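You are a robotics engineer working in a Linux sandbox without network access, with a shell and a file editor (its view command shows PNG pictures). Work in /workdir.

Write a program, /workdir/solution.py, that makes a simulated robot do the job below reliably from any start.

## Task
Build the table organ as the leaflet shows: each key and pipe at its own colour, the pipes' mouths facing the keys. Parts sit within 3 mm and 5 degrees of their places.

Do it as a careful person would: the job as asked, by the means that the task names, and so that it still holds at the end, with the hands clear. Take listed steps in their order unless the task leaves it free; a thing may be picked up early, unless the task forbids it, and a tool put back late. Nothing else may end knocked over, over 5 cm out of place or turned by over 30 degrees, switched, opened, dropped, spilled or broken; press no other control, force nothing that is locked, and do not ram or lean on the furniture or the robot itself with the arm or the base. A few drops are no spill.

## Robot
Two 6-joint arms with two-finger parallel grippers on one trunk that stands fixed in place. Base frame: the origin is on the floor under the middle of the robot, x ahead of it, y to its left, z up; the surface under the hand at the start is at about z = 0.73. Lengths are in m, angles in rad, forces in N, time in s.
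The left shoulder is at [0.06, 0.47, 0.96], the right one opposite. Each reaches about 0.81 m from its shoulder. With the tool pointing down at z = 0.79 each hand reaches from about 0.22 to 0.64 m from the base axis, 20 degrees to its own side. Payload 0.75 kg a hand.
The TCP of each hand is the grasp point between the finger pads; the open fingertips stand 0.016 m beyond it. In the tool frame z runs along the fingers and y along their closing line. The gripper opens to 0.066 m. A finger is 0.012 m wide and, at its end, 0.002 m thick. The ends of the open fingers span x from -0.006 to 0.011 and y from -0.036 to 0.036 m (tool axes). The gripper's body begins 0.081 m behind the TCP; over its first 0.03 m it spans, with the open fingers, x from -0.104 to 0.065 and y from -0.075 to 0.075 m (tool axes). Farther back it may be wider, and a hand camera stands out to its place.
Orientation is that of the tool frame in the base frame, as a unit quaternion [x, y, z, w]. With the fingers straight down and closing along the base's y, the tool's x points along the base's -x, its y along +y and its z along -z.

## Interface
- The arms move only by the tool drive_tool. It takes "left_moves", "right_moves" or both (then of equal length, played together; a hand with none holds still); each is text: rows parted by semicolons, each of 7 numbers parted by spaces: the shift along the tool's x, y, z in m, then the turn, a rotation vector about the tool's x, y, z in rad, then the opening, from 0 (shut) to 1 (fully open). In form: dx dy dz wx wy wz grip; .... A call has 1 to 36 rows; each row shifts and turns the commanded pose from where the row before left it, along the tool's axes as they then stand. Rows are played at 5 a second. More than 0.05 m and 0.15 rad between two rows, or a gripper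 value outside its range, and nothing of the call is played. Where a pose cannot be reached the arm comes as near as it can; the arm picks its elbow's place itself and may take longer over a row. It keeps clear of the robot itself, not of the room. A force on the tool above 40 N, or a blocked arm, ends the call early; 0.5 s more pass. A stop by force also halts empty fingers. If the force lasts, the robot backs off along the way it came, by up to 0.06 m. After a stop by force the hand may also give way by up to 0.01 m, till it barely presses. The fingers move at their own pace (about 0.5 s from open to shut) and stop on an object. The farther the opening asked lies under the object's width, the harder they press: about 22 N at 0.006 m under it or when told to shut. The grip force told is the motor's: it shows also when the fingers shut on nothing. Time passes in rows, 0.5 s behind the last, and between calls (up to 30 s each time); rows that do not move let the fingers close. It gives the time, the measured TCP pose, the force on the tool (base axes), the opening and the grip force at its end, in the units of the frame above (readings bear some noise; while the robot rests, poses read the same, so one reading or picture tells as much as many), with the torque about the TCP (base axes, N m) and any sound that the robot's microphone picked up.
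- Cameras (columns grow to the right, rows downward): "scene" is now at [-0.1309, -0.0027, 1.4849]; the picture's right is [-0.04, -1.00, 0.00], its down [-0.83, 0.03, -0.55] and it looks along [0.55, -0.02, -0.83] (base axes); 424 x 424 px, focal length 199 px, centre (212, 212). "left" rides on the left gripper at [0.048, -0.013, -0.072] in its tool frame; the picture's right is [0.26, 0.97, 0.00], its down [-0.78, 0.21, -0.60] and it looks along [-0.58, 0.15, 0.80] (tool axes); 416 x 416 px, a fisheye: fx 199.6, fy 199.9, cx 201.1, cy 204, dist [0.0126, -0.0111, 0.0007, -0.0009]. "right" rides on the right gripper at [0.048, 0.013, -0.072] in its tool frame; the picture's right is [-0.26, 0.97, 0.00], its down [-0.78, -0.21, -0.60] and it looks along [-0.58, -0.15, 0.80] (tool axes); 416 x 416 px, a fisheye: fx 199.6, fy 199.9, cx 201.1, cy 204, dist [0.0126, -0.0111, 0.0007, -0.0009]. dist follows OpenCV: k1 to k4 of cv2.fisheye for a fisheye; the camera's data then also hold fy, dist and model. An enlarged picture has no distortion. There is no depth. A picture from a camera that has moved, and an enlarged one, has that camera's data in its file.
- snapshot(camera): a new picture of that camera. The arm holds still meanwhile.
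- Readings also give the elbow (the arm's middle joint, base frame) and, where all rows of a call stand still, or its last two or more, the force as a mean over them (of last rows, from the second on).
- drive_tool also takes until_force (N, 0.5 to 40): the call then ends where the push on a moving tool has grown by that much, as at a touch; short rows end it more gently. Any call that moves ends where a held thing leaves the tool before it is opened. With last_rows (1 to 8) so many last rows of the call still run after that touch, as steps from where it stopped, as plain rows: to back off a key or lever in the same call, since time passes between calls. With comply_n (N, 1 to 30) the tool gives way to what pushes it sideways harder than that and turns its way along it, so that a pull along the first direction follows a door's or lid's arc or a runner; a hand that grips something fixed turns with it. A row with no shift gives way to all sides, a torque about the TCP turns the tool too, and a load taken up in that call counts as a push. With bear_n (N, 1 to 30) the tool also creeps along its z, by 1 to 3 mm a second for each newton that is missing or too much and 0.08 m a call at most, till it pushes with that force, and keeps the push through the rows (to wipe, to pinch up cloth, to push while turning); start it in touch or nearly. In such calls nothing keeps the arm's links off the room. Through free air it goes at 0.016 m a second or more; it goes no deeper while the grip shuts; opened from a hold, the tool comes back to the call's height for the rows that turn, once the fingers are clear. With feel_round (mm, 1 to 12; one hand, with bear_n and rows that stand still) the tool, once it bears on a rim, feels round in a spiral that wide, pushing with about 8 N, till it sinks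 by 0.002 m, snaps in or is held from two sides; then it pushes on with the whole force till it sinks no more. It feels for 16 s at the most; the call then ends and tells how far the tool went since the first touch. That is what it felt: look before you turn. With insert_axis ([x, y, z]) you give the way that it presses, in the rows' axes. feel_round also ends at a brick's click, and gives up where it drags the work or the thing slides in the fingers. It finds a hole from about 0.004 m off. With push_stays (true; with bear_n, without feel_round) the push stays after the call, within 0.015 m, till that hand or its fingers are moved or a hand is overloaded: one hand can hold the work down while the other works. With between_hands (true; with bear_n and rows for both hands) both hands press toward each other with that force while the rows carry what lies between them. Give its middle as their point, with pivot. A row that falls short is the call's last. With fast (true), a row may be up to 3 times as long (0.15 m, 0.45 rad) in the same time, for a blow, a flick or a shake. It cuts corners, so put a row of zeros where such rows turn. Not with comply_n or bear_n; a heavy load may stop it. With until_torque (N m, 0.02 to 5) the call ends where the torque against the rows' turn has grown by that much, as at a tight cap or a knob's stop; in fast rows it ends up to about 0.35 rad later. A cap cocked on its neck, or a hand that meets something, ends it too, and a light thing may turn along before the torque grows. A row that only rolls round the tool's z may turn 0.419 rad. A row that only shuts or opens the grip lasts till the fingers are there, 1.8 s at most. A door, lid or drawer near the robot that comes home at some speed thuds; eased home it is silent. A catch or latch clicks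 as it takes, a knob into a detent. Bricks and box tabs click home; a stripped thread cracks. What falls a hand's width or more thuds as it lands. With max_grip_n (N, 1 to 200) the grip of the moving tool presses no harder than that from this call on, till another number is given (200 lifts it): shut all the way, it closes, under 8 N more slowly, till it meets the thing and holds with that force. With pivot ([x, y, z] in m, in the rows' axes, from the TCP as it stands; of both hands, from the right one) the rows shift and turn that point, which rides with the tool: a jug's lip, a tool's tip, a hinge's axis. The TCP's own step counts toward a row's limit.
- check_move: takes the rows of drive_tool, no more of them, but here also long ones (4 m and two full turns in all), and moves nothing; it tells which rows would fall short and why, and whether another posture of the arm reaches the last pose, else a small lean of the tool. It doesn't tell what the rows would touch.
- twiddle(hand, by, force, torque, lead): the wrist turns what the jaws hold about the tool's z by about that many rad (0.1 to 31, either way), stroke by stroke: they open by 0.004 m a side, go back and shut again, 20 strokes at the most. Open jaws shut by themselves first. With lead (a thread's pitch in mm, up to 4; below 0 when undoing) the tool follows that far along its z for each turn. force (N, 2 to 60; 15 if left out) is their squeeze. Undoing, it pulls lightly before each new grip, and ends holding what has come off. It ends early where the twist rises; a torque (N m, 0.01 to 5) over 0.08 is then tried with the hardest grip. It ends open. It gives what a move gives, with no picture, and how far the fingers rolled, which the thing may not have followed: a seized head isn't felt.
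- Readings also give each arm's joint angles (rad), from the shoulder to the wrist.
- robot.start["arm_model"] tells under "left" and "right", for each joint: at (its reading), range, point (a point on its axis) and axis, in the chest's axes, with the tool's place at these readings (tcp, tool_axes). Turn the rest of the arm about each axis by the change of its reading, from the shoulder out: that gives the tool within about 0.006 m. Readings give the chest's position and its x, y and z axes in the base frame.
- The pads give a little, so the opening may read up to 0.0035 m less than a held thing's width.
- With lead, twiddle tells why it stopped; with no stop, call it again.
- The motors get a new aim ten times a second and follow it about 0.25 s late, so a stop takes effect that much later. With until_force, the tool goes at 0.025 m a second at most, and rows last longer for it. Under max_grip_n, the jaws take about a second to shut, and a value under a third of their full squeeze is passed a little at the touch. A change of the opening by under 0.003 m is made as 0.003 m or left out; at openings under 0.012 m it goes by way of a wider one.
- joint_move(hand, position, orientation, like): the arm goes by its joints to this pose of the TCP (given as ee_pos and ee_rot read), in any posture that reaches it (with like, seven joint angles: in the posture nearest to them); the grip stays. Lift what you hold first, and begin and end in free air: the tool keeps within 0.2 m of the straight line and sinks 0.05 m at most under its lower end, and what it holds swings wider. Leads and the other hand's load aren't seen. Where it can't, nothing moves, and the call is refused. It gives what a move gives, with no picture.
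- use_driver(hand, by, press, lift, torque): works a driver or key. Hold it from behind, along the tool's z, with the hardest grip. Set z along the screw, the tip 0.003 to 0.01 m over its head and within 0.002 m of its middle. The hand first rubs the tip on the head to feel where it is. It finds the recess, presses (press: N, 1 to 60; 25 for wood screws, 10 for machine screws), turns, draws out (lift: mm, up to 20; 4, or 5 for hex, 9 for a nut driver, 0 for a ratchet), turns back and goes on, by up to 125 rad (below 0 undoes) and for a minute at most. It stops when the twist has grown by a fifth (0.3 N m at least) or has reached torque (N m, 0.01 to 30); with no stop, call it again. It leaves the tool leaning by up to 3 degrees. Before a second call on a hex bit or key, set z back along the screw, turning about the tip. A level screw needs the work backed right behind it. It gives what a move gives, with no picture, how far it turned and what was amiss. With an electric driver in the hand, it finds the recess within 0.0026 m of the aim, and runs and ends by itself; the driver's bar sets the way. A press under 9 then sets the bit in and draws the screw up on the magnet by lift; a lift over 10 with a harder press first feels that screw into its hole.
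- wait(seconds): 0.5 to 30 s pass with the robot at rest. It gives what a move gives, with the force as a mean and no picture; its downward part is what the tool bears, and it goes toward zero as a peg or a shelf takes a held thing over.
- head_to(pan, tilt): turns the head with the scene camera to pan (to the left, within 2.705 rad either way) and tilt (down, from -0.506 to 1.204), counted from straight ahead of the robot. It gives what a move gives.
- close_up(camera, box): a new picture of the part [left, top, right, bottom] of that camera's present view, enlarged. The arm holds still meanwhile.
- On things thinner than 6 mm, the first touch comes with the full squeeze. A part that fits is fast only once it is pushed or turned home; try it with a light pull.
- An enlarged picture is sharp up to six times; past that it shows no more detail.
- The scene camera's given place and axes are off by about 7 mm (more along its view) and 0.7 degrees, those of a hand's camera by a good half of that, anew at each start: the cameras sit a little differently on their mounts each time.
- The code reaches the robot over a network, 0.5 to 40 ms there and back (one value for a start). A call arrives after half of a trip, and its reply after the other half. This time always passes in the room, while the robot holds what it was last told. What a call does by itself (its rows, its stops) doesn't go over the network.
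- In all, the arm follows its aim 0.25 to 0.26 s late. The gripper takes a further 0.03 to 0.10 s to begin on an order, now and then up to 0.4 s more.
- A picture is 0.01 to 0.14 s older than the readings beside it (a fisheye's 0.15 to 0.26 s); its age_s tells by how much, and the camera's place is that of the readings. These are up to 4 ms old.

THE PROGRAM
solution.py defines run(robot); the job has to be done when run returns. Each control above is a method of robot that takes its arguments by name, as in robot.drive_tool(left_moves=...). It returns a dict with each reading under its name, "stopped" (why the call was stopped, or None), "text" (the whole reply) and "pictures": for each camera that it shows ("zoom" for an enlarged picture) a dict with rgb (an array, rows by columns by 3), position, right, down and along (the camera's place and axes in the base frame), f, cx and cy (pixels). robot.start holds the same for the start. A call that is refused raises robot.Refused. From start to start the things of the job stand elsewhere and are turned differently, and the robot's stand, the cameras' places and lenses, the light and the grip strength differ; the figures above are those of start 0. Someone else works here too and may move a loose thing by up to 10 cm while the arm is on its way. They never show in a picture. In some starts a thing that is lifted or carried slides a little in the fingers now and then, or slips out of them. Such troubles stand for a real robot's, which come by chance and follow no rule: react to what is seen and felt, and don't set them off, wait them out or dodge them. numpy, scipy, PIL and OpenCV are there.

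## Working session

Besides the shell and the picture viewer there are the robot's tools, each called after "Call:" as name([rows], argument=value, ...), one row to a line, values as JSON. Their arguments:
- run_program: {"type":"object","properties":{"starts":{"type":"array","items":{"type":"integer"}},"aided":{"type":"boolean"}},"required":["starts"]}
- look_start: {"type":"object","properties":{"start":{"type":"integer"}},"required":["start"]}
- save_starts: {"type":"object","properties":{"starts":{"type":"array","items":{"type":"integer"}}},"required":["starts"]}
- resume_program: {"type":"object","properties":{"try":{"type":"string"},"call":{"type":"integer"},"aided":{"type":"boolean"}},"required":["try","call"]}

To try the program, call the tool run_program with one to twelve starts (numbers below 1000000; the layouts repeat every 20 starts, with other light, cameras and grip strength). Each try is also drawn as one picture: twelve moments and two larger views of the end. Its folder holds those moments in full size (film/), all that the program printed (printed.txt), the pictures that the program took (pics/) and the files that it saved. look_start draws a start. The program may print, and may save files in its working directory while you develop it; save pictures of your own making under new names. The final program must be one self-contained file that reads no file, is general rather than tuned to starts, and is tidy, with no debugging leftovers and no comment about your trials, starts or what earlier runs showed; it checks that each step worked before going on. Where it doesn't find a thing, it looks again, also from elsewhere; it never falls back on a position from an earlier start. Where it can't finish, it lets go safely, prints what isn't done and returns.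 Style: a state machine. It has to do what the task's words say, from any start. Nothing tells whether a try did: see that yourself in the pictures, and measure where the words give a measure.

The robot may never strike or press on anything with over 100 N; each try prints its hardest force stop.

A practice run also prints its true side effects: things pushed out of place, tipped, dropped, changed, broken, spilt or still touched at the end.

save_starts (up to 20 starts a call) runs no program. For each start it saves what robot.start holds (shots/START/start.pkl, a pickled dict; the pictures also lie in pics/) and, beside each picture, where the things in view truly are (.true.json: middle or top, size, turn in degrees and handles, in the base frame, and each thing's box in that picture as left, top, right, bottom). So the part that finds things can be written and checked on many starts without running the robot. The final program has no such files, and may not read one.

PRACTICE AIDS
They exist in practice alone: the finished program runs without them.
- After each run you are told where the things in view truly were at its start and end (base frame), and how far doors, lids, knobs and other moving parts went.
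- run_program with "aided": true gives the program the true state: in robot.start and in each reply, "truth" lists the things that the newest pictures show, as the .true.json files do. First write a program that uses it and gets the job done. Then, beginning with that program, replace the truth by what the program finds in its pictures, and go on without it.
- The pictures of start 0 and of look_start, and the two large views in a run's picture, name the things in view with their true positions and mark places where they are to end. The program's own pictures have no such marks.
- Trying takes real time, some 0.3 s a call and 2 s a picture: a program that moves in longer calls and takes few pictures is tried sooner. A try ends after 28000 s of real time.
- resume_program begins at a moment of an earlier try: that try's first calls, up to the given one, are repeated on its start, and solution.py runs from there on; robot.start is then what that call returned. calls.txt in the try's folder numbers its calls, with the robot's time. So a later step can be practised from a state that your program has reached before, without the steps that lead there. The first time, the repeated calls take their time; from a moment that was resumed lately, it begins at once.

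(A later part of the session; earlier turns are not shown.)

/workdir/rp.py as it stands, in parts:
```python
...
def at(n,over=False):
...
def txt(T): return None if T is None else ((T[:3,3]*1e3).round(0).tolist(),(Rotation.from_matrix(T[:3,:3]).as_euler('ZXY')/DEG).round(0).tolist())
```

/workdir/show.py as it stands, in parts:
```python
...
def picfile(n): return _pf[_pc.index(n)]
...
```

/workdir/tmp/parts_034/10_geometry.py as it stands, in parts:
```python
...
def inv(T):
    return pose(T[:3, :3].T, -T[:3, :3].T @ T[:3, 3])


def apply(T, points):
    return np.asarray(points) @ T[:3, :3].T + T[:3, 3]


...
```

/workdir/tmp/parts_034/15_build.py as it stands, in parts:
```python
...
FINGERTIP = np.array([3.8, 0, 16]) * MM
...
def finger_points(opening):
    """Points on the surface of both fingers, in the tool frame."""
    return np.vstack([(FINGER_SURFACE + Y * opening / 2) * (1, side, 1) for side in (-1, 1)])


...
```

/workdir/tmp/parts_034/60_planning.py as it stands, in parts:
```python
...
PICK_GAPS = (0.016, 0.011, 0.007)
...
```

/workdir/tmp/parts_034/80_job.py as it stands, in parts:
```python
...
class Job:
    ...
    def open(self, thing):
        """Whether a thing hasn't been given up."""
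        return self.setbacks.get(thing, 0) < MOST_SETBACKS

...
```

```bash
cd /workdir && cat parts/70_skills.py
```

```text
# ---------------------------------------------------------------- skills

CALIBRATION_VIEWS = 4
ALIGNED = {"key": 0.8 * MM, "bridge": 0.6 * MM, "pipe": 0.9 * MM}
MOST_STEPS = 10
EMPTY_GRIP = 0.006
CAUGHT = {"key": 0.004, "bridge": 0.004, "pipe": 0.008}
FEELS = {"key": 0, "bridge": 2, "pipe": 0}
SEATED = {"key": spread((0.6, 0.6, 0.3), (0.2, 0.3, 1.2)), "bridge": spread((0.5, 0.5, 0.3), (0.2, 0.05, 0.15)),
          "pipe": spread(0.4, (0.7, 0.7, 4))}
STUCK = {"key": spread((3, 3, 6), (8, 3, 6)), "bridge": spread((3, 3, 6), (0.2, 1.5, 1)), "pipe": spread((2, 2, 12), (2, 2, 15))}
MOST_OFF, MOST_TURNED = 2 * MM, 4 * DEG
CLEAR_VIEW = 60


def in_place(part, D):
    """Whether a part at D in the chest's frame is in its place. D is None for a part that wasn't seen."""
    if D is None:
        return False
    home, points = part.home_near(D), np.vstack([part.feet, part.surface.mean(0)])
    return np.linalg.norm(apply(D, points) - apply(home, points), axis=1).max() < MOST_OFF and apart(home, D)[1] < MOST_TURNED


def leaning(part, D):
    """Whether a part at D in the chest's frame is a pipe that stands in its holes, if not quite as it should."""
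    distance, angle = apart(part.homes[0], D)
    return part.kind == "pipe" and distance < CAUGHT["pipe"] and angle < 8 * DEG


class Worker:
    """What the robot can do, each step checked by its cameras and readings."""

    def __init__(self, robot):
        self.robot = robot
        self.scene = Scene(robot)
        self.planner = Planner(self.scene)
        self.trying = None

    def shun(self):
        """Makes the grasp that was being tried less attractive, so that in time another one is chosen."""
        if self.trying:
            self.trying.cost += 2.5
        self.trying = None

    def travel(self, arm, goal):
        arm.follow(self.planner.route(arm, goal))

    def park(self, arm):
        goal = posture_for(arm.side, [pose(DOWN, np.array(PARKING) * (1, -SIDES[arm.side], 1))])[1][0]
        if np.abs(arm.q - goal).max() > 0.15:
            self.travel(arm, goal)

    def calibrate(self):
        """Finds the hand cameras' mounts, the joints' offsets and the head camera's error from views of the chest."""
        scene, chest, sights = self.scene, self.scene.chest, []
        _, before = scene.sight_chest()
        for arm in scene.arms:
            pictures = [self.robot.start["pictures"][arm.side]]
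            for q in self.planner.calibration_postures(arm):
                if sum(sight[0] is arm for sight in sights) == CALIBRATION_VIEWS:
                    break
                self.travel(arm, q)
                view = scene.hand_view(arm)
                view.cov = spread(9, 2.8)
                pictures.append(view.picture)
                fit = scene.measure(view, chest, ON_TABLE, least=0.65)
                if fit:
                    sights.append((arm, arm.read, inv(view.T) @ fit.T, fit.cov))
                    scene.fit_offsets(sights)
            scene.fit_mount(arm, pictures)
            self.park(arm)
        view, fit = scene.sight_chest()
        if apart(before.T, fit.T)[0] > 0.004 or any(sum(s[0] is arm for s in sights) < 2 for arm in scene.arms):
            raise Trouble("the chest has moved or wasn't seen well enough")
        scene.fit_offsets(sights, (view.read, inv(view.T) @ fit.T, fit.cov))

    def look_at(self, target, tilt, distance, swings=(0, -45, 45, -90, 90)):
        """A picture of a point from a hand's camera, or None if neither gets there."""
        for swing, arm in product(swings, self.scene.by_distance(target)):
            q = self.planner.viewpoint(arm, target, tilt, distance, swing=swing)
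            if q is not None:
                self.park(self.scene.other(arm))
                self.travel(arm, q)
                return self.scene.hand_view(arm)
        return None

    def look_around(self):
        """Searches with the hands' cameras for what the head's hasn't found: the stand from several sides, then the table."""
        scene = self.scene
        looks = [(np.array([x, y, TABLE]), 15, 0.25) for y in (-0.4, -0.13, 0.13, 0.4) for x in (0.33, 0.56)]
        if scene.stand.T is not None and any(p.T is None and p.kind == "pipe" for p in scene.parts):
            looks = [(apply(scene.stand.T, 0.12 * Z), 30, 0.22, [swing]) for swing in (0, -50, 50)] + looks
        for look in looks:
            view = scene.missing() and self.look_at(*look)
            if view:
                scene.search(view)

    def close_on(self, hold, part, cov, least=0.5):
        """From the stand-off, steers the fingers round a thing by sight and grips it. Gives the tool's pose on it."""
        arm, scene, grasp = hold.arm, self.scene, hold.grasp.T
        way = None
        for distance in (0.016, 0.0, 0.0, 0.0):
            view = scene.hand_view(arm)
            grasp = inv(scene.identify(view, part, cov)) @ grasp
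            fit = scene.measure(view, part, cov, least=least)
            if not fit:
                raise Gone(f"the {part.name} isn't where it was")
            scene.put(part, fit.T)
            goal = part.T @ grasp
            off = inv(arm.T) @ goal
            if way is not None and np.abs(apply(off, FINGERTIP) - FINGERTIP).max() < 1.6 * MM:
                break
            if np.abs(off[:2, 3]).max() > 0.03 or apart(arm.T, goal)[1] > 15 * DEG:
                raise Trouble(f"the {part.name} has moved")
            way = arm.way_between(backed(goal, distance), goal) if way is None else way
            part.handled = True
            arm.approach(backed(goal, distance), goal[:3, 2], way)
        before = inv(part.T) @ arm.T
        arm.grip(0)
        if not -4 * MM < arm.width - hold.grasp.width < 3.5 * MM:
            arm.grip(hold.grasp.width + hold.gap)
            raise Trouble(f"the fingers missed the {part.name}")
        return before

    def take(self, hold, part, cov, least=0.5):
        hold.arm.grasp = self.close_on(hold, part, cov, least)
        hold.arm.part, hold.arm.planned = part, hold.grasp
        part.not_at.clear()

    def check_hold(self, arm, view=None):
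        """Measures how the part sits in the hand."""
        scene, part, view = self.scene, arm.part, view or self.scene.hand_view(arm)
        if arm.width < EMPTY_GRIP:
            raise Trouble(f"the {part.name} has left the hand")
        arm.grasp = between(arm.grasp, part.squared(arm.grasp), 0.5 if arm.planned.leans else 1)
        part.T, best = arm.T @ inv(arm.grasp), None
        scene.identify(view, part, carried(IN_HAND, inv(arm.grasp)), in_hand=True)
        for cov in (IN_HAND, SLIPPED):
            fit = scene.measure(view, part, carried(cov, inv(arm.grasp)), least=0.36, in_hand=True, fewest=12)
            best = fit if fit and (not best or fit.score > 1.15 * best.score) else best
            if best and best.share > 0.85:
                break
        if not best:
            raise Trouble(f"the {part.name} isn't in the hand as it should be")
        part.T, arm.grasp = best.T, inv(best.T) @ arm.T
        return best

    def reach_for(self, hold):
        arm, self.trying = hold.arm, hold.grasp
        self.park(self.scene.other(arm))
        self.travel(arm, hold.qs[1])
        arm.grip(hold.grasp.width + hold.gap)

    def pick(self, hold, part):
        arm = hold.arm
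        self.reach_for(hold)
        try:
            self.take(hold, part, upright(ON_TABLE, part.T))
        except Gone:
            self.scene.rule_out(self.scene.hand_view(arm), part)
            raise
        arm.glide(raised(arm.T, lift_for(part)), pace=0.007)
        if part.long:
            self.check_ends(arm)
        self.check_hold(arm)

    def check_ends(self, arm):
        """Where along its length a long part is held. Only the head's camera sees both its ends."""
        part = arm.part
        view = self.scene.head_view(apply(part.T, 1.6 * part.feet))
        fit = self.scene.measure(view, part, HAND_ERROR)
        along = (inv(part.T) @ fit.T)[0, 3] if fit else 0
        if abs(along) > 0.012:
            arm.grasp = shift(-along) @ arm.grasp

    def let_go(self, hold):
        arm = hold.arm
        arm.part = None
        arm.grip(arm.width + hold.gap)
        arm.glide(backed(arm.T, hold.stand_off), pace=0.01)

    def pull_chest(self, start, end):
        """Slides the chest over the table."""
        arm, chest = start.arm, self.scene.chest
        self.reach_for(start)
        grasp = self.close_on(start, chest, ON_TABLE)
        arm.glide(end.T @ inv(start.T) @ arm.T, pace=0.004)
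        self.scene.put(chest, levelled(arm.T @ inv(grasp), TABLE + CHEST_HEIGHT * MM))
        self.let_go(end)

    def hand_over(self, giving, taking):
        giver, taker, part, self.trying = giving.arm, taking.arm, giving.arm.part, taking.grasp
        self.travel(giver, giving.qs[0])
        self.check_hold(giver)
        if apart(part.T, giving.T)[1] > 45 * DEG:
            raise Trouble(f"the {part.name} is held the wrong way round")
        taker.grip(taking.grasp.width + taking.gap)
        self.travel(taker, taker.solve(backed(part.T @ taking.grasp.T, taking.stand_off), taking.qs[1]))
        self.take(taking, part, spread(3, 2))
        self.let_go(giving)
        self.check_hold(taker)
        self.park(giver)

    def sight_over_chest(self, arm):
        """The held part's pose in the chest's frame, from the hand's camera and the head's."""
        scene, part, chest = self.scene, arm.part, self.scene.chest
        above, far = scene.sight_chest(apply(part.T, part.surface))
        scene.put(chest, levelled(far.T, TABLE + CHEST_HEIGHT * MM))
        scene.identify(above, part, HAND_ERROR)
        view = scene.hand_view(arm)
        held, near = self.check_hold(arm, view), scene.measure(view, chest, JUST_SEEN)
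        D = inv(near.T if near else chest.T) @ held.T
        cov = held.cov + FIT_FLOOR + (carried(near.cov, D) if near else carried(HAND_ERROR, inv(view.T) @ held.T))
        unseen = np.linalg.inv(held.info + np.linalg.inv(carried(SLIPPED, inv(arm.grasp))))
        second = scene.measure(above, part, 2 * cov + unseen + spread(0.7, 0.2), far.T @ D, in_hand=True)
        if second and second.surprise < 30:
            info = widened(second.info, carried(far.cov, D) + FIT_FLOOR)
            xi = np.linalg.solve(np.linalg.inv(cov) + info, info @ to_twist(inv(far.T @ D) @ second.T))
            D, part.T = D @ from_twist(xi), part.T @ from_twist(held.cov @ np.linalg.solve(cov, xi))
            arm.grasp = inv(part.T) @ arm.T
        return D

    def place(self, hold):
        """Lines the held part up over its place, sets it in and lets go."""
        arm, part, chest, self.trying = hold.arm, hold.arm.part, self.scene.chest, hold.arm.planned
        home = inv(chest.T) @ hold.T

        def tool_for(D, height):
            return part.T @ inv(D) @ raised(home, height) @ arm.grasp

        self.park(self.scene.other(arm))
        self.travel(arm, hold.qs[2])
        way = arm.way_between(raised(hold.T @ arm.grasp, part.depth + 0.005), hold.T @ arm.grasp)
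        for step in range(MOST_STEPS):
            D = self.sight_over_chest(arm)
            if apart(home, D)[1] > 25 * DEG:
                raise Trouble(f"the {part.name} is held the wrong way round")
            miss = apply(D, part.feet) - apply(home, part.feet)
            aligned = np.abs(miss[:, :2]).max() < ALIGNED[part.kind] * (1 + step / MOST_STEPS)
            if step and aligned and miss[:, 2].max() < part.depth + 0.008:
                break
            arm.approach(tool_for(D, part.depth + (0.005 if step else 0.009)), -Z, way)
        else:
            raise Trouble(f"the {part.name} can't be lined up")
        arm.glide(tool_for(D, -0.002), pace=0.003, way=way)
        for feels_left in range(FEELS[part.kind], -1, -1):
            D = self.sight_over_chest(arm)
            if (apply(D, part.feet) - apply(home, part.feet))[:, 2].max() < CAUGHT[part.kind]:
                break
            if not feels_left:
                raise Trouble(f"the {part.name} doesn't go in")
            arm.feel_in()
        self.let_go(hold)
        part.T = chest.T @ D

    def straighten(self, hold, pipe):
        """Grips a pipe that leans in its holes, sets it upright and lets go."""
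        arm = hold.arm
        self.reach_for(hold)
        self.take(hold, pipe, ON_TABLE, least=0.33)
        for moves_left in range(3, -1, -1):
            D = self.sight_over_chest(arm)
            if not leaning(pipe, D):
                raise Trouble(f"the {pipe.name} has to be set in anew")
            if not moves_left or in_place(pipe, D) and tilt_of(D) < 0.5 * DEG:
                break
            arm.glide(pipe.T @ inv(D) @ raised(pipe.homes[0], -0.001) @ arm.grasp, pace=0.002)
        self.let_go(hold)
        pipe.T = self.scene.chest.T @ D

    def set_down(self, arm, keep_clear):
        """Puts the held part on a free spot of the table."""
        part = arm.part
        self.park(self.scene.other(arm))
        hold = self.planner.resting_place(arm, keep_clear)
        self.travel(arm, hold.qs[2])
        arm.step(hold.qs[2])
        arm.glide(raised(hold.T, -0.002) @ arm.grasp, pace=0.005)
        self.let_go(hold)
        part.T = hold.T

    def let_down(self, arm):
        """Lowers the held part onto whatever is under it and lets go."""
        obstacles, points, drop = self.scene.obstacles(arm, arm.part), arm.points(), 0.0
        while obstacles.clearance(apply(raised(arm.T, -drop), points)) > 0.003 and arm.nearby(raised(arm.T, -drop - 0.003), arm.q):
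            drop += 0.003
        arm.glide(raised(arm.T, -drop), pace=0.005)
        arm.part = None
        self.withdraw(arm)

    def withdraw(self, arm):
        """Takes a hand clear of whatever it is near: straight up with a load, else straight back."""
        if self.scene.obstacles(arm, arm.part).clearance(apply(arm.T, arm.points())) > 0.025:
            return
        if not arm.part:
            arm.grip(max(arm.opening, arm.width + RELEASE_GAPS[-1]))
        goals = [raised(arm.T, share * (arm.part.depth + 0.012)) if arm.part else backed(arm.T, share * 0.04) for share in (1, 0.6, 0.3)]
        for goal in [goal for goal in goals if arm.nearby(goal, arm.q)][:1]:
            arm.glide(goal, pace=0.005)

    def near_view(self, part):
        """A picture of a part's front from a hand's camera."""
        for arm in self.scene.arms:
            self.park(arm)
        lookout = self.planner.lookout(part)
        if not lookout:
            raise Trouble(f"no hand's camera gets to the {part.name}")
        self.travel(*lookout)
        return self.scene.hand_view(lookout[0])

    def examine(self, part):
        """Looks at an unsure part from near by, for as long as that tells more about which way round it lies."""
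        for _ in part.twins:
            before = part.support
            self.scene.identify(self.near_view(part), part, upright(ON_TABLE, part.T))
            if not part.unsure or np.array_equal(before, part.support):
                break

    def find_on_chest(self, view, part):
        """How clearly a view shows a part in its place or stuck near it, and its pose in the chest's frame or None."""
        scene = self.scene
        base = scene.measure(view, scene.chest, ON_TABLE)
        if not base:
            return 0, None
        scene.identify(view, part, ON_TABLE)
        home = part.home_near(inv(scene.chest.T) @ part.T)
        if apart(scene.chest.T @ home, part.T)[1] > 45 * DEG:
            return np.inf, inv(scene.chest.T) @ part.T
        seated, stuck = (scene.measure(view, part, cov[part.kind] + carried(base.cov, home), base.T @ home, 0.6, in_hand=True)
                         for cov in (SEATED, STUCK))
        fit = seated if seated and (not stuck or stuck.score < 1.25 * seated.score) else stuck
        return (fit.score, inv(base.T) @ fit.T) if fit else (0, None)

    def confirm(self, part, clarity, D):
        """A part's pose on the chest as the head's camera found it or, where that leaves doubt, as a clearer view does."""
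        if part.unsure or clarity < CLEAR_VIEW and not in_place(part, D):
            clarity, D = max((clarity, D), self.find_on_chest(self.near_view(part), part), key=lambda sighting: sighting[0])
        return D
```

```bash
cd /workdir && grep -n "orange key" runs/034_start214/full.txt | head -20 | cut -c1-220; cat dev/debug.py | cut -c1-260; cat parts/15_build.py
```

```text
29:[240 273s] orange key: right tip[  0. -14.   6.] z[ 0.2  0.  -1. ] x[-0.  1.  0.] q[ 0.2  0.3  2.5  0.1  0.5 -1.4] gap7 cost1.56
31:Setback: there is no room to put the orange key down.
32:Setback: there is no room to put the orange key down.
33:Setback: there is no room to put the orange key down.
34:Setback: there is no room to put the orange key down.
35:Setback: there is no room to put the orange key down.
36:Setback: there is no room to put the orange key down.
37:Setback: there is no room to put the orange key down.
38:Setback: there is no room to put the orange key down.
39:Setback: there is no room to put the orange key down.
40:Setback: there is no room to put the orange key down.
41:Setback: there is no room to put the orange key down.
42:Setback: there is no room to put the orange key down.
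43:Setback: there is no room to put the orange key down.
44:Setback: there is no room to put the orange key down.
45:Setback: there is no room to put the orange key down.
46:Setback: there is no room to put the orange key down.
47:Setback: there is no room to put the orange key down.
48:Not in place: orange key, yellow key, green key, teal key, blue key, purple key, pink key, key rail, pipe rack, red pipe, orange pipe, yellow pipe, green pipe, teal pipe, blue pipe, purple pipe, pink pipe.


# ======== development only
import pickle, time, traceback, os, warnings
warnings.filterwarnings("ignore",message="Gimbal")
np.set_printoptions(suppress=True,linewidth=220,precision=2)
DBG={'n':0,'moves':[],'truth':{},'fits':[],'calls':0,'t':0,'pic':0}
def _tw(t):
    n=t['name']; w=n.split(); T=flat(*t['centre'],t['yaw']*DEG)
    if 'chest' in n: return 'chest',T@shift(z=.027),t['tilt']
    if 'rail' in n: return 'key rail',T@shift(z=-.0185),t['tilt']
    if 'rack' in n: return 'pipe rack',T@shift(z=-.02),t['tilt']
    if w[-1]=='key': return w[0]+' key',T@shift(z=-.008),t['tilt']
    if w[-1]=='pipe' and w[0] in COLOURS: return w[0]+' pipe',T@shift(0,.0015,-PIPE_HEIGHTS[COLOURS.index(w[0])]/2e3),t['tilt']
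    return n,T,t['tilt']
class Spy:
    def __init__(s,r): s.r=r; s.start=r.start; s.Refused=r.Refused
    def __getattr__(s,n):
        def f(**k):
            DBG['calls']+=1
            try: r=getattr(s.r,n)(**k)
            except s.Refused as e: print('  REFUSED',DBG['calls'],n,str(e)[:200]); DBG['calls']-=1; raise
            DBG['t']=r.get('t',DBG['t']); DBG['reply']=r
            if r.get('pictures'): DBG['pic']=DBG['calls']
            if r.get('stopped'): print('  STOPPED',DBG['calls'],n,r['stopped'])
            if n in('joint_move','drive_tool') and any(w in r['text'].lower() for w in('thud','short','click','heard')): print('  TEXT',DBG['calls'],r['text'][:260].replace('\n',' '))
            if 'truth' in r: DBG['truth']={a:(b,c) for a,b,c in map(_tw,r['truth'])}
            return r
        return f
def _wrap(cls,name,after):
    old=getattr(cls,name)
    def new(*a,**k):
        r=old(*a,**k); after(r,*a,**k); return r
    setattr(cls,name,new)
_old_note=Arm.note
def _note(s,reply):
    b=s.read; r=_old_note(s,reply); DBG['moves'].append((s.side,s.command.copy(),b,s.read.copy(),s.part is not None,DBG['calls'],reply[s.side+'_contact_force'])); return r
Arm.note=_note
_old_locate=locate
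def locate(view,shape,T,cov,cover,tries=2):
    f=_old_locate(view,shape,T,cov,cover,tries); DBG['last']=(T,cov,cover,f.T.copy(),f.share,f.found); return f
def _measured(r,scene,view,thing,*a,**k):
    T,cov,cover,Tf,share,found=DBG['last']
    DBG['fits'].append(dict(pic=DBG['pic'],name=thing.name,T0=T,cov=cov,cover=(cover.T.astype('f4'),cover.half.astype('f4')),T=Tf,share=share,found=found,cam=view.T,ok=r is not None,truth=DBG['truth'].get(thing.name),white=scene.white))
    if r is None and DBG.get('loud') and found>=20 and share>.3: print('   nofit',DBG['pic'],thing.name,'%.2f'%share,found)
_wrap(Scene,'measure',_measured)
def _sighted(D,w,arm):
    p=arm.part; home=min(p.homes,key=lambda H:apart(H,D)[1]); m=(apply(D,p.feet)-apply(home,p.feet))*1e3; F=DBG['fits'][-4:]; tr=''
    if p.name in DBG['truth'] and 'chest' in DBG['truth']: tr='true %s'%((inv(DBG['truth']['chest'][0])@DBG['truth'][p.name][0]@inv(home))[:3,3]*0+(apply(inv(DBG['truth']['chest'][0])@DBG['truth'][p.name][0],p.feet.mean(0))-apply(home,p.feet.mean(0)))*1e3).rou
    print('   %d'%DBG['pic'],m[0].round(1),m[1].round(1),'rot',(to_twist(inv(home)@D)[3:]/DEG).round(1),' '.join('%.2f'%f['share'] for f in F),tr)
_wrap(Worker,'sight_over_chest',_sighted)
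def _desc(h): 
    g=h.grasp.T; return '%s tip%s z%s x%s q%s gap%.0f cost%.2f'%(h.arm.side,(apply(g,FINGERTIP)*1e3).round(0),g[:3,2].round(1),g[:3,0].round(1),h.qs[0].round(1),h.gap*1e3,h.cost)
_wrap(Planner,'first_hold',lambda h,s,p,*a:print('[%d %.0fs] %s:'%(DBG['calls'],DBG['t'],p.name),_desc(h)))
_wrap(Planner,'next_holds',lambda hs,s,a:print('  next [%d]'%DBG['calls'],' | '.join(_desc(h) for h in hs)))
_wrap(Planner,'pull',lambda r,s:r and print('pull [%d]'%DBG['calls'],_desc(r[0]),(r[1].T-r[0].T)[:2,3]*1e3))
_wrap(Planner,'aside_hold',lambda h,s,p,k:print('aside [%d]'%DBG['calls'],p.name,_desc(h)))
_wrap(Worker,'set_down',lambda r,w,a,k:print('  set down [%d]'%DBG['calls'],a.T[:3,3]*1e3))
_wrap(Worker,'close_on',lambda r,w,h,p,*a:print('  closed [%d] w%.1f'%(DBG['calls'],h.arm.width*1e3),'off',(to_twist(inv(h.grasp.T)@r)/np.r_[[MM]*3,[DEG]*3]).round(1)))
_wrap(Worker,'calibrate',lambda r,w:print('calibrated [%d]'%DBG['calls'],[(a.offset*1e3).round(0) for a in w.scene.arms],[(to_twist(inv(CAMERA_MOUNTS[a.side])@a.mount)*1e3).round(1) for a in w.scene.arms],(to_twist(w.scene.head_error)*1e3).round(1),w.scene.che
_wrap(Worker,'straighten',lambda r,w,h,p:print('  straightened [%d]'%DBG['calls'],p.name,_desc(h)))
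_old_slid=slid
def slid(view,shape,fit,cov,cover):
    o=_old_slid(view,shape,fit,cov,cover)
    if apart(o.T,fit.T)[0]>.005: print('  SLID',DBG['pic'],'%.0fmm %.2f/%d -> %.2f/%d'%(apart(o.T,fit.T)[0]*1e3,fit.share,fit.found,o.share,o.found))
    return o
def _verified(r,job):
    p=job.part; H=p.home_near(p.seat); print('  SEATED [%d]'%DBG['calls'],p.name,(to_twist(inv(H)@p.seat)/np.r_[[MM]*3,[DEG]*3]).round(1),'%.2f'%DBG['fits'][-1]['share'])
def _found(r,w,view,p):
    D=r[1]
    F=DBG['fits'][-2:]
    print('   onchest %d'%DBG['pic'],p.name,None if D is None else (to_twist(inv(p.home_near(D))@D)/np.r_[[MM]*3,[DEG]*3]).round(1),' '.join('%.2f/%d'%(f['share'],f['found']) for f in F),'' if D is not None and in_place(p,D) else 'BAD')
_wrap(Worker,'find_on_chest',_found)
_wrap(Job,'survey',lambda r,j:print('survey [%d] missing'%DBG['calls'],[t.name for t in j.scene.missing()],'chest',j.scene.chest.T[:2,3]*1e3,'%.1f'%(yaw_of(j.scene.chest.T)/DEG)))
_wrap(Job,'look_around',lambda r,j:print('looked [%d] missing'%DBG['calls'],[t.name for t in j.scene.missing()]))
def _skip(r,j,robot):
    for i,p in enumerate(j.scene.parts):
        if i not in TODO: j.setbacks[p]=MOST_SETBACKS
_wrap(Job,'__init__',_skip)
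_wrap(Job,'count',lambda r,j,t:isinstance(t,(Trouble,str)) or traceback.print_exc(file=__import__('sys').stdout))
_wrap(Scene,'identify',lambda r,sc,v,t,*a,**k:np.allclose(r,np.eye(4)) or print('  TWIN',DBG['pic'],t.name,(to_twist(r)[3:]/DEG).round(0),t.support))
_wrap(Scene,'discover',lambda r,sc,v,t,f:t.handled and print('  found',DBG['pic'],t.name,(t.T[:3,3]*1e3).round(0),(Rotation.from_matrix(t.T[:3,:3]).as_euler('ZXY')/DEG).round(0),'%.2f'%f.share,t.support))
_wrap(Worker,'near_view',lambda v,w,p:print('  near',DBG['pic'],p.name,'facing %.2f'%p.front.facing(inv(v.T)@p.T,Boxes()).mean()))
_wrap(Worker,'examine',lambda r,w,p:print('  examined',p.name,p.support))
TODO=range(18)
QUIET=True
_old_run=run
def run(robot):
    import sys,io
    t=time.time(); out=sys.stdout; DBG['loud']=1; sys.stdout=open('full.txt','w',buffering=1)
    try: _old_run(Spy(robot))
    except Exception: traceback.print_exc(file=__import__('sys').stdout)
    pickle.dump({k:DBG[k] for k in('moves','fits')},open('log.pkl','wb')); print('real %.0fs cpu %.0fs'%(time.time()-t,time.process_time()))
    sys.stdout.close(); sys.stdout=out; txt=open('full.txt').read().splitlines()
    print('\n'.join([l[:150] for l in txt[:-3] if l.startswith(('Setback','Traceback'))][:12]+[l[:200] for l in txt[-2:-1]]))
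# ---------------------------------------------------------------- the robot's build

TABLE = 0.73
SIDES = {"left": -1.0, "right": 1.0}
JOINTS = [0, 1, 3, 4, 5, 6]
LOWEST = np.array([-1.2, -1.3, 0.52, -2.85, -1.65, -2.85])
HIGHEST = np.array([2.2, 1.14, 2.7, 2.85, 2.0, 2.85])
RESERVE = np.array([0.2, 0.055, 0.2, 0.1, 0.13, 0.1])
UPPER_ARM, FOREARM, HAND = np.array([0.06, 0, 0.3]), 0.3, 0.2
DOWN = np.diag([-1.0, 1.0, -1.0])
FULL_OPENING = 66 * MM
FINGERTIP = np.array([3.8, 0, 16]) * MM
CAMERA_MOUNTS = {
    "left": pose(Rotation.from_rotvec([-0.5437, -0.4184, 1.2642]).as_matrix(), np.array([48.3, -12.8, -72.5]) * MM),
    "right": pose(Rotation.from_rotvec([-0.4476, -0.5823, 1.7596]).as_matrix(), np.array([48.3, 12.8, -72.5]) * MM),
}
HAND_BODY = Boxes.of(*MM * np.array([
    [(-21, -75, -107), (21, 75, -81)], [(21, -32, -108), (65, 32, -81)], [(42, -22, -81), (58, 22, -73)],
    [(-50, -38, -145), (25, 38, -107)], [(-122, -25, -145), (-50, 25, -99)], [(-28, -38, -232), (28, 38, -145)]]))
HAND_POINTS = HAND_BODY.surface(0.024)
LIMB_RADIUS = 0.042


def shoulder_of(side):
    return np.array([0.06, -0.47 * SIDES[side], 0.96])


def chain(side, q):
    """The elbow, the wrist and the tool's pose at the joint angles q."""
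    s = SIDES[side]
    base = Rz(s * q[0])
    forearm = base @ Ry(q[1] + q[2])
    elbow = shoulder_of(side) + base @ Ry(q[1]) @ UPPER_ARM
    wrist = elbow + FOREARM * forearm[:, 2]
    R = forearm @ Rz(s * q[3]) @ Ry(q[4]) @ Rz(s * q[5])
    return elbow, wrist, pose(R, wrist + HAND * R[:, 2])


def tool_at(side, q):
    return chain(side, q)[2]


def outreach(q):
    """How far the wrist is ahead of the first joint's axis. On that axis, a pose doesn't tell the joint's angle."""
    return (Ry(q[1]) @ UPPER_ARM)[0] + FOREARM * np.sin(q[1] + q[2])


def postures(side, T):
    """Joint angles for the tool pose T with the elbow up, for both ways to turn the wrist."""
    s, upper = SIDES[side], np.linalg.norm(UPPER_ARM)
    w = T[:3, 3] - HAND * T[:3, 2] - shoulder_of(side)
    span = np.sqrt(w @ w)
    if not 0.05 < span < upper + FOREARM:
        return []
    heading, slope = np.arctan2(w[1], w[0]), np.arccos(w[2] / span)
    lift = slope - np.arccos((upper ** 2 + span ** 2 - FOREARM ** 2) / (2 * upper * span))
    lift -= np.arctan2(UPPER_ARM[0], UPPER_ARM[2])
    reach = slope + np.arccos((FOREARM ** 2 + span ** 2 - upper ** 2) / (2 * FOREARM * span))
    M = (Rz(heading) @ Ry(reach)).T @ T[:3, :3]
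    bend = np.arccos(min(max(M[2, 2], -1), 1))
    return [np.array([s * heading, lift, reach - lift, s * np.arctan2(g * M[1, 2], g * M[0, 2]), g * bend,
                      s * np.arctan2(g * M[2, 1], -g * M[2, 0])]) for g in (1, -1)]


def finger_section(depth):
    """A finger's extent in x and, from its tip's inner face, in y, at a depth behind the tip (mm)."""
    return max(-1.5 - 0.38 * depth, -30), 9 + 0.22 * depth + 9 * (depth > 50), 0.09 * depth, min(2.8 + 0.41 * depth, 27)


FINGER_DEPTHS = np.array([0, 4, 8, 13, 18, 24, 31, 40, 50, 60, 72, 84, 97])


def finger_points(opening):
    """Points on the surface of both fingers, in the tool frame."""
    return np.vstack([(FINGER_SURFACE + Y * opening / 2) * (1, side, 1) for side in (-1, 1)])


def finger_track(opening, length):
    """The fingers' points, and those that their tips pass on the way in."""
    points = finger_points(opening)
    tips = points[points[:, 2] > 0.011]
    return np.vstack([points] + [tips - Z * back for back in np.linspace(0, length, 6)[1:]])


def finger_boxes(opening):
    ends = FINGER_SLICES + Y * opening / 2
    return Boxes.of(*ends, *ends * (1, -1, 1))


def finger_model():
    points, slices = [], []
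    for near, far in zip(FINGER_DEPTHS, FINGER_DEPTHS[1:]):
        x0, x1, y0, y1 = finger_section(near)
        points += [(x, y, 16 - near) for x in (x0, (x0 + x1) / 2, x1) for y in (y0, y1)]
        x0, x1, y0, y1 = finger_section((near + far) / 2)
        slices.append([(x0, y0, 16 - far), (x1, y1, 16 - near)])
    return np.array(points) * MM, np.array(slices) * MM


FINGER_SURFACE, FINGER_SLICES = finger_model()
```

```bash
cd /workdir && cat > t59.py <<'E'
exec(open('rp.py').read())
n=int(ARG[2]); name=ARG[3]
for f in L['fits']:
    if n-30<=f['pic']<=n+6 and f['name']==name: print(f['pic'],'%.2f/%d'%(f['share'],f['found']),f['ok'],txt(f['cam']@f['T']))
f=[f for f in L['fits'] if f['pic']<=n+6 and f['name']==name][-1]
w,v=at(f['pic']); sc=w.scene; a=sc.arms['right' in picfile(f['pic'])]; p=next(p for p in sc.parts if p.name==name)
g=inv(p.T)@a.T; print('grasp tip',(apply(g,FINGERTIP)*1e3).round(1),'z',g[:3,2].round(2),'y',g[:3,1].round(2))
for gap in PICK_GAPS: print(gap,(apply(g,finger_points(.0191+gap))[:,2].min()*1e3).round(1))
E
python t59.py 34.214 258 "orange key"; grep -n "onchest\|teal pipe\|straight" runs/034_start209/full.txt | grep -n "teal pipe" | cut -c1-200
```

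```text
240 0.93/81 True ([253.0, -443.0, 729.0], [177.0, -0.0, 0.0])
246 0.80/77 True ([248.0, -442.0, 729.0], [177.0, 0.0, -0.0])
250 0.90/170 True ([248.0, -441.0, 729.0], [177.0, 0.0, -0.0])
254 0.92/202 True ([248.0, -442.0, 729.0], [176.0, 0.0, -0.0])
258 0.87/183 True ([247.0, -443.0, 776.0], [176.0, 1.0, -6.0])
grasp tip [  0.9 -14.6   1.9] z [ 0.1  -0.   -0.99] y [0.99 0.01 0.1 ]
0.016 -0.2
0.011 0.1
0.007 0.3
41:241:[1420 1536s] teal pipe: left tip[  0.   0. 138.] z[ 0.  0. -1.] x[-0. -1. -0.] q[ 0.5  0.5  1.5 -0.   1.2  0.5] gap16 cost0.05
42:244:Setback: the teal pipe can't be taken to its place as it is held.
43:247:  TWIN 1457 teal pipe [ 0.  0. 90.] [ 0.91  0.    0.   -0.83]
44:248:  found 1457 teal pipe [389. 121. 741.] [-64.   0. -90.] 0.89 [ 0.91  0.    0.   -0.83]
45:250:[1460 1588s] teal pipe: left tip[-5.  0. 75.] z[-1.  0.  0.] x[ 0. -0.  1.] q[ 0.8  0.6  1.8 -0.   0.7 -0.4] gap16 cost0.00
46:258:   onchest 1536 teal pipe [ 0.3 -0.1 -0.1 -0.   0.2  3.9] 0.72/91 0.78/91 
60:277:   onchest 1584 teal pipe [ 0.  -0.   0.1  0.1  0.3  2.5] 0.68/27 0.65/28 
68:285:   onchest 1585 teal pipe [ 0.  -0.   0.1  0.1  0.3  2.3] 0.70/28 0.65/28 
79:301:   onchest 1635 teal pipe [ 0.  -0.   0.   0.1  0.4  2.4] 0.68/27 0.62/26 
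```

```bash
cd /workdir && sed -n 250,262p runs/034_start209/full.txt | cut -c1-230; python - <<'E'
import glob,re,numpy as np
v=[]
for f in glob.glob('runs/03[1-4]_start*/full.txt'):
    seen=False; prev=''
    for l in open(f):
        m=re.match(r'\s+onchest (\d+) (\w+ pipe) \[(.*?)\] ([\d.]+)/(\d+)',l)
        if m and 'rack' not in m[2]:
            x=np.array(m[3].split(),float); v.append((abs(x[5]),int(m[5]),prev.lstrip()[:1].isdigit(),f[5:17],m[1],m[2],x[5]))
        prev=l
for first in (True,False):
  for lo,hi in((0,40),(40,60),(60,999)):
    a=np.array([x[0] for x in v if x[2]==first and lo<=x[1]<hi])
    if len(a): print(first,lo,hi,len(a),np.percentile(a,[50,90,99]).round(1),[(a>t).sum() for t in(2,2.5,3,4)])
print([x[3:]+(x[1],) for x in v if x[0]>2.5])
E
```

```text
[1460 1588s] teal pipe: left tip[-5.  0. 75.] z[-1.  0.  0.] x[ 0. -0.  1.] q[ 0.8  0.6  1.8 -0.   0.7 -0.4] gap16 cost0.00
  closed [1476] w21.9 off [-0.   0.2 -0.5  0.1 -0.3 -0. ]
  next [1479] left tip[-5. -0. 75.] z[-1. -0.  0.] x[0. 0. 1.] q[ 0.7 -0.   2.2  2.   0.5 -1.6] gap14 cost0.73 | right tip[  0.  -5. 123.] z[ 0.   1.  -0.2] x[-0.  -0.2 -1. ] q[ 1.4  0.5  1.5 -1.4  0.8 -1. ] gap14 cost0.00
  closed [1505] w21.8 off [-1.4  0.8 -0.9  1.7 -0.2  0.9]
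  next [1512] right tip[ -0.  -5. 125.] z[ 0.   1.  -0.2] x[-0.  -0.2 -1. ] q[ 0.6  0.8  1.5  1.8  1.  -2.3] gap5 cost9.35
   1523 [-2.7  2.8 62.8] [-2.6  2.6 62.8] rot [0.4 0.1 0.7] 0.67 0.67 0.00 0.82 
   1528 [-0.7 -0.9 47. ] [-0.8 -0.7 47. ] rot [-0.4 -0.1 -0.1] 0.63 0.63 0.00 0.73 
   1532 [0.8 0.3 0.1] [1.  0.  0.1] rot [ 0.5  0.4 -0.5] 0.61 0.67 0.93 0.83 
   onchest 1536 teal pipe [ 0.3 -0.1 -0.1 -0.   0.2  3.9] 0.72/91 0.78/91 
   onchest 1543 red pipe [ 0.2 -0.1  0.6  1.7  0.3 -0.1] 0.93/120 0.95/124 BAD
   onchest 1543 orange pipe [-0.   0.   0.1  0.   0.1 -0.5] 0.90/44 0.88/42 
   onchest 1543 yellow pipe [-0.   0.   0.1 -0.1  0.3 -0.4] 0.81/42 0.81/43 
   onchest 1543 green pipe [-0.   0.   0.2 -0.1  0.4 -0.3] 0.73/35 0.75/36 
True 0 40 7 [  3.8  76.3 169.4] [np.int64(5), np.int64(5), np.int64(4), np.int64(3)]
True 40 60 2 [0.3 0.4 0.4] [np.int64(0), np.int64(0), np.int64(0), np.int64(0)]
True 60 999 383 [0.3 1.  2.7] [np.int64(7), np.int64(5), np.int64(3), np.int64(0)]
False 0 40 99 [ 0.8  4.6 16.8] [np.int64(20), np.int64(15), np.int64(13), np.int64(12)]
False 40 60 168 [0.6 1.7 7. ] [np.int64(13), np.int64(12), np.int64(11), np.int64(8)]
False 60 999 613 [0.5 1.1 3.7] [np.int64(18), np.int64(12), np.int64(9), np.int64(5)]
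[('032_start116', '1150', 'blue pipe', np.float64(3.2), 85), ('033_start180', '1355', 'blue pipe', np.float64(-13.6), 74), ('033_start180', '1910', 'blue pipe', np.float64(-13.7), 74), ('033_start180', '1916', 'blue pipe', np.float64(-13.5), 28), ('031_start111', '1003', 'green pipe', np.float64(-2.7), 137), ('031_start111', '1387', 'orange pipe', np.float64(-3.7), 87), ('032_start129', '977', 'orange pipe', np.float64(3.6), 54), ('032_start129', '977', 'green pipe', np.float64(9.7), 37), ('032_start129', '1038', 'green pipe', np.float64(12.0), 38), ('032_start129', '1083', 'green pipe', np.float64(2.7), 123), ('032_start129', '1090', 'green pipe', np.float64(9.7), 37), ('032_start129', '1200', 'green pipe', np.float64(9.4), 43), ('032_start129', '1204', 'orange pipe', np.float64(2.6), 62), ('032_start129', '1204', 'yellow pipe', np.float64(5.2), 50), ('032_start129', '1335', 'orange pipe', np.float64(4.1), 55), ('032_start129', '1335', 'yellow pipe', np.float64(5.3), 54), ('032_start129', '1837', 'yellow pipe', np.float64(4.7), 55), ('033_start189', '993', 'orange pipe', np.float64(3.9), 60), ('033_start189', '993', 'green pipe', np.float64(6.8), 35), ('033_start189', '1563', 'green pipe', np.float64(6.7), 48), ('033_start189', '1563', 'teal pipe', np.float64(4.4), 31), ('034_start218', '896', 'orange pipe', np.float64(3.9), 145), ('033_start198', '1288', 'yellow pipe', np.float64(3.1), 117), ('033_start198', '1377', 'blue pipe', np.float64(4.0), 43), ('033_start198', '1457', 'yellow pipe', np.float64(-2.6), 47), ('033_start198', '1507', 'orange pipe', np.float64(-3.0), 60), ('033_start198', '1508', 'orange pipe', np.float64(-3.0), 61), ('033_start174', '1201', 'orange pipe', np.float64(-6.3), 37), ('033_start174', '1431', 'orange pipe', np.float64(-4.2), 35), ('033_start174',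 '1576', 'orange pipe', np.float64(-5.9), 39), ('031_start100', '914', 'red pipe', np.float64(-6.5), 77), ('031_start100', '920', 'red pipe', np.float64(-5.3), 12), ('031_start100', '974', 'red pipe', np.float64(-5.8), 64), ('031_start100', '981', 'red pipe', np.float64(-5.8), 15), ('031_start100', '1255', 'orange pipe', np.float64(3.8), 38), ('031_start100', '1261', 'orange pipe', np.float64(2.6), 10), ('031_start100', '1424', 'orange pipe', np.float64(179.7), 10), ('031_start100', '1430', 'orange pipe', np.float64(179.7), 25), ('031_start100', '1530', 'yellow pipe', np.float64(5.5), 48), ('031_start100', '1614', 'yellow pipe', np.float64(2.9), 27), ('031_start100', '1621', 'yellow pipe', np.float64(3.2), 19), ('031_start100', '1681', 'yellow pipe', np.float64(-7.6), 59), ('031_start100', '1786', 'red pipe', np.float64(-2.6), 23), ('031_start100', '1983', 'purple pipe', np.float64(-7.4), 21), ('031_start100', '2084', 'pink pipe', np.float64(4.7), 18), ('031_start100', '2136', 'pink pipe', np.float64(3.3), 63), ('031_start100', '2911', 'purple pipe', np.float64(3.5), 48), ('034_start209', '1084', 'orange pipe', np.float64(-5.8), 60), ('034_start209', '1536', 'teal pipe', np.float64(3.9), 91)]
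```

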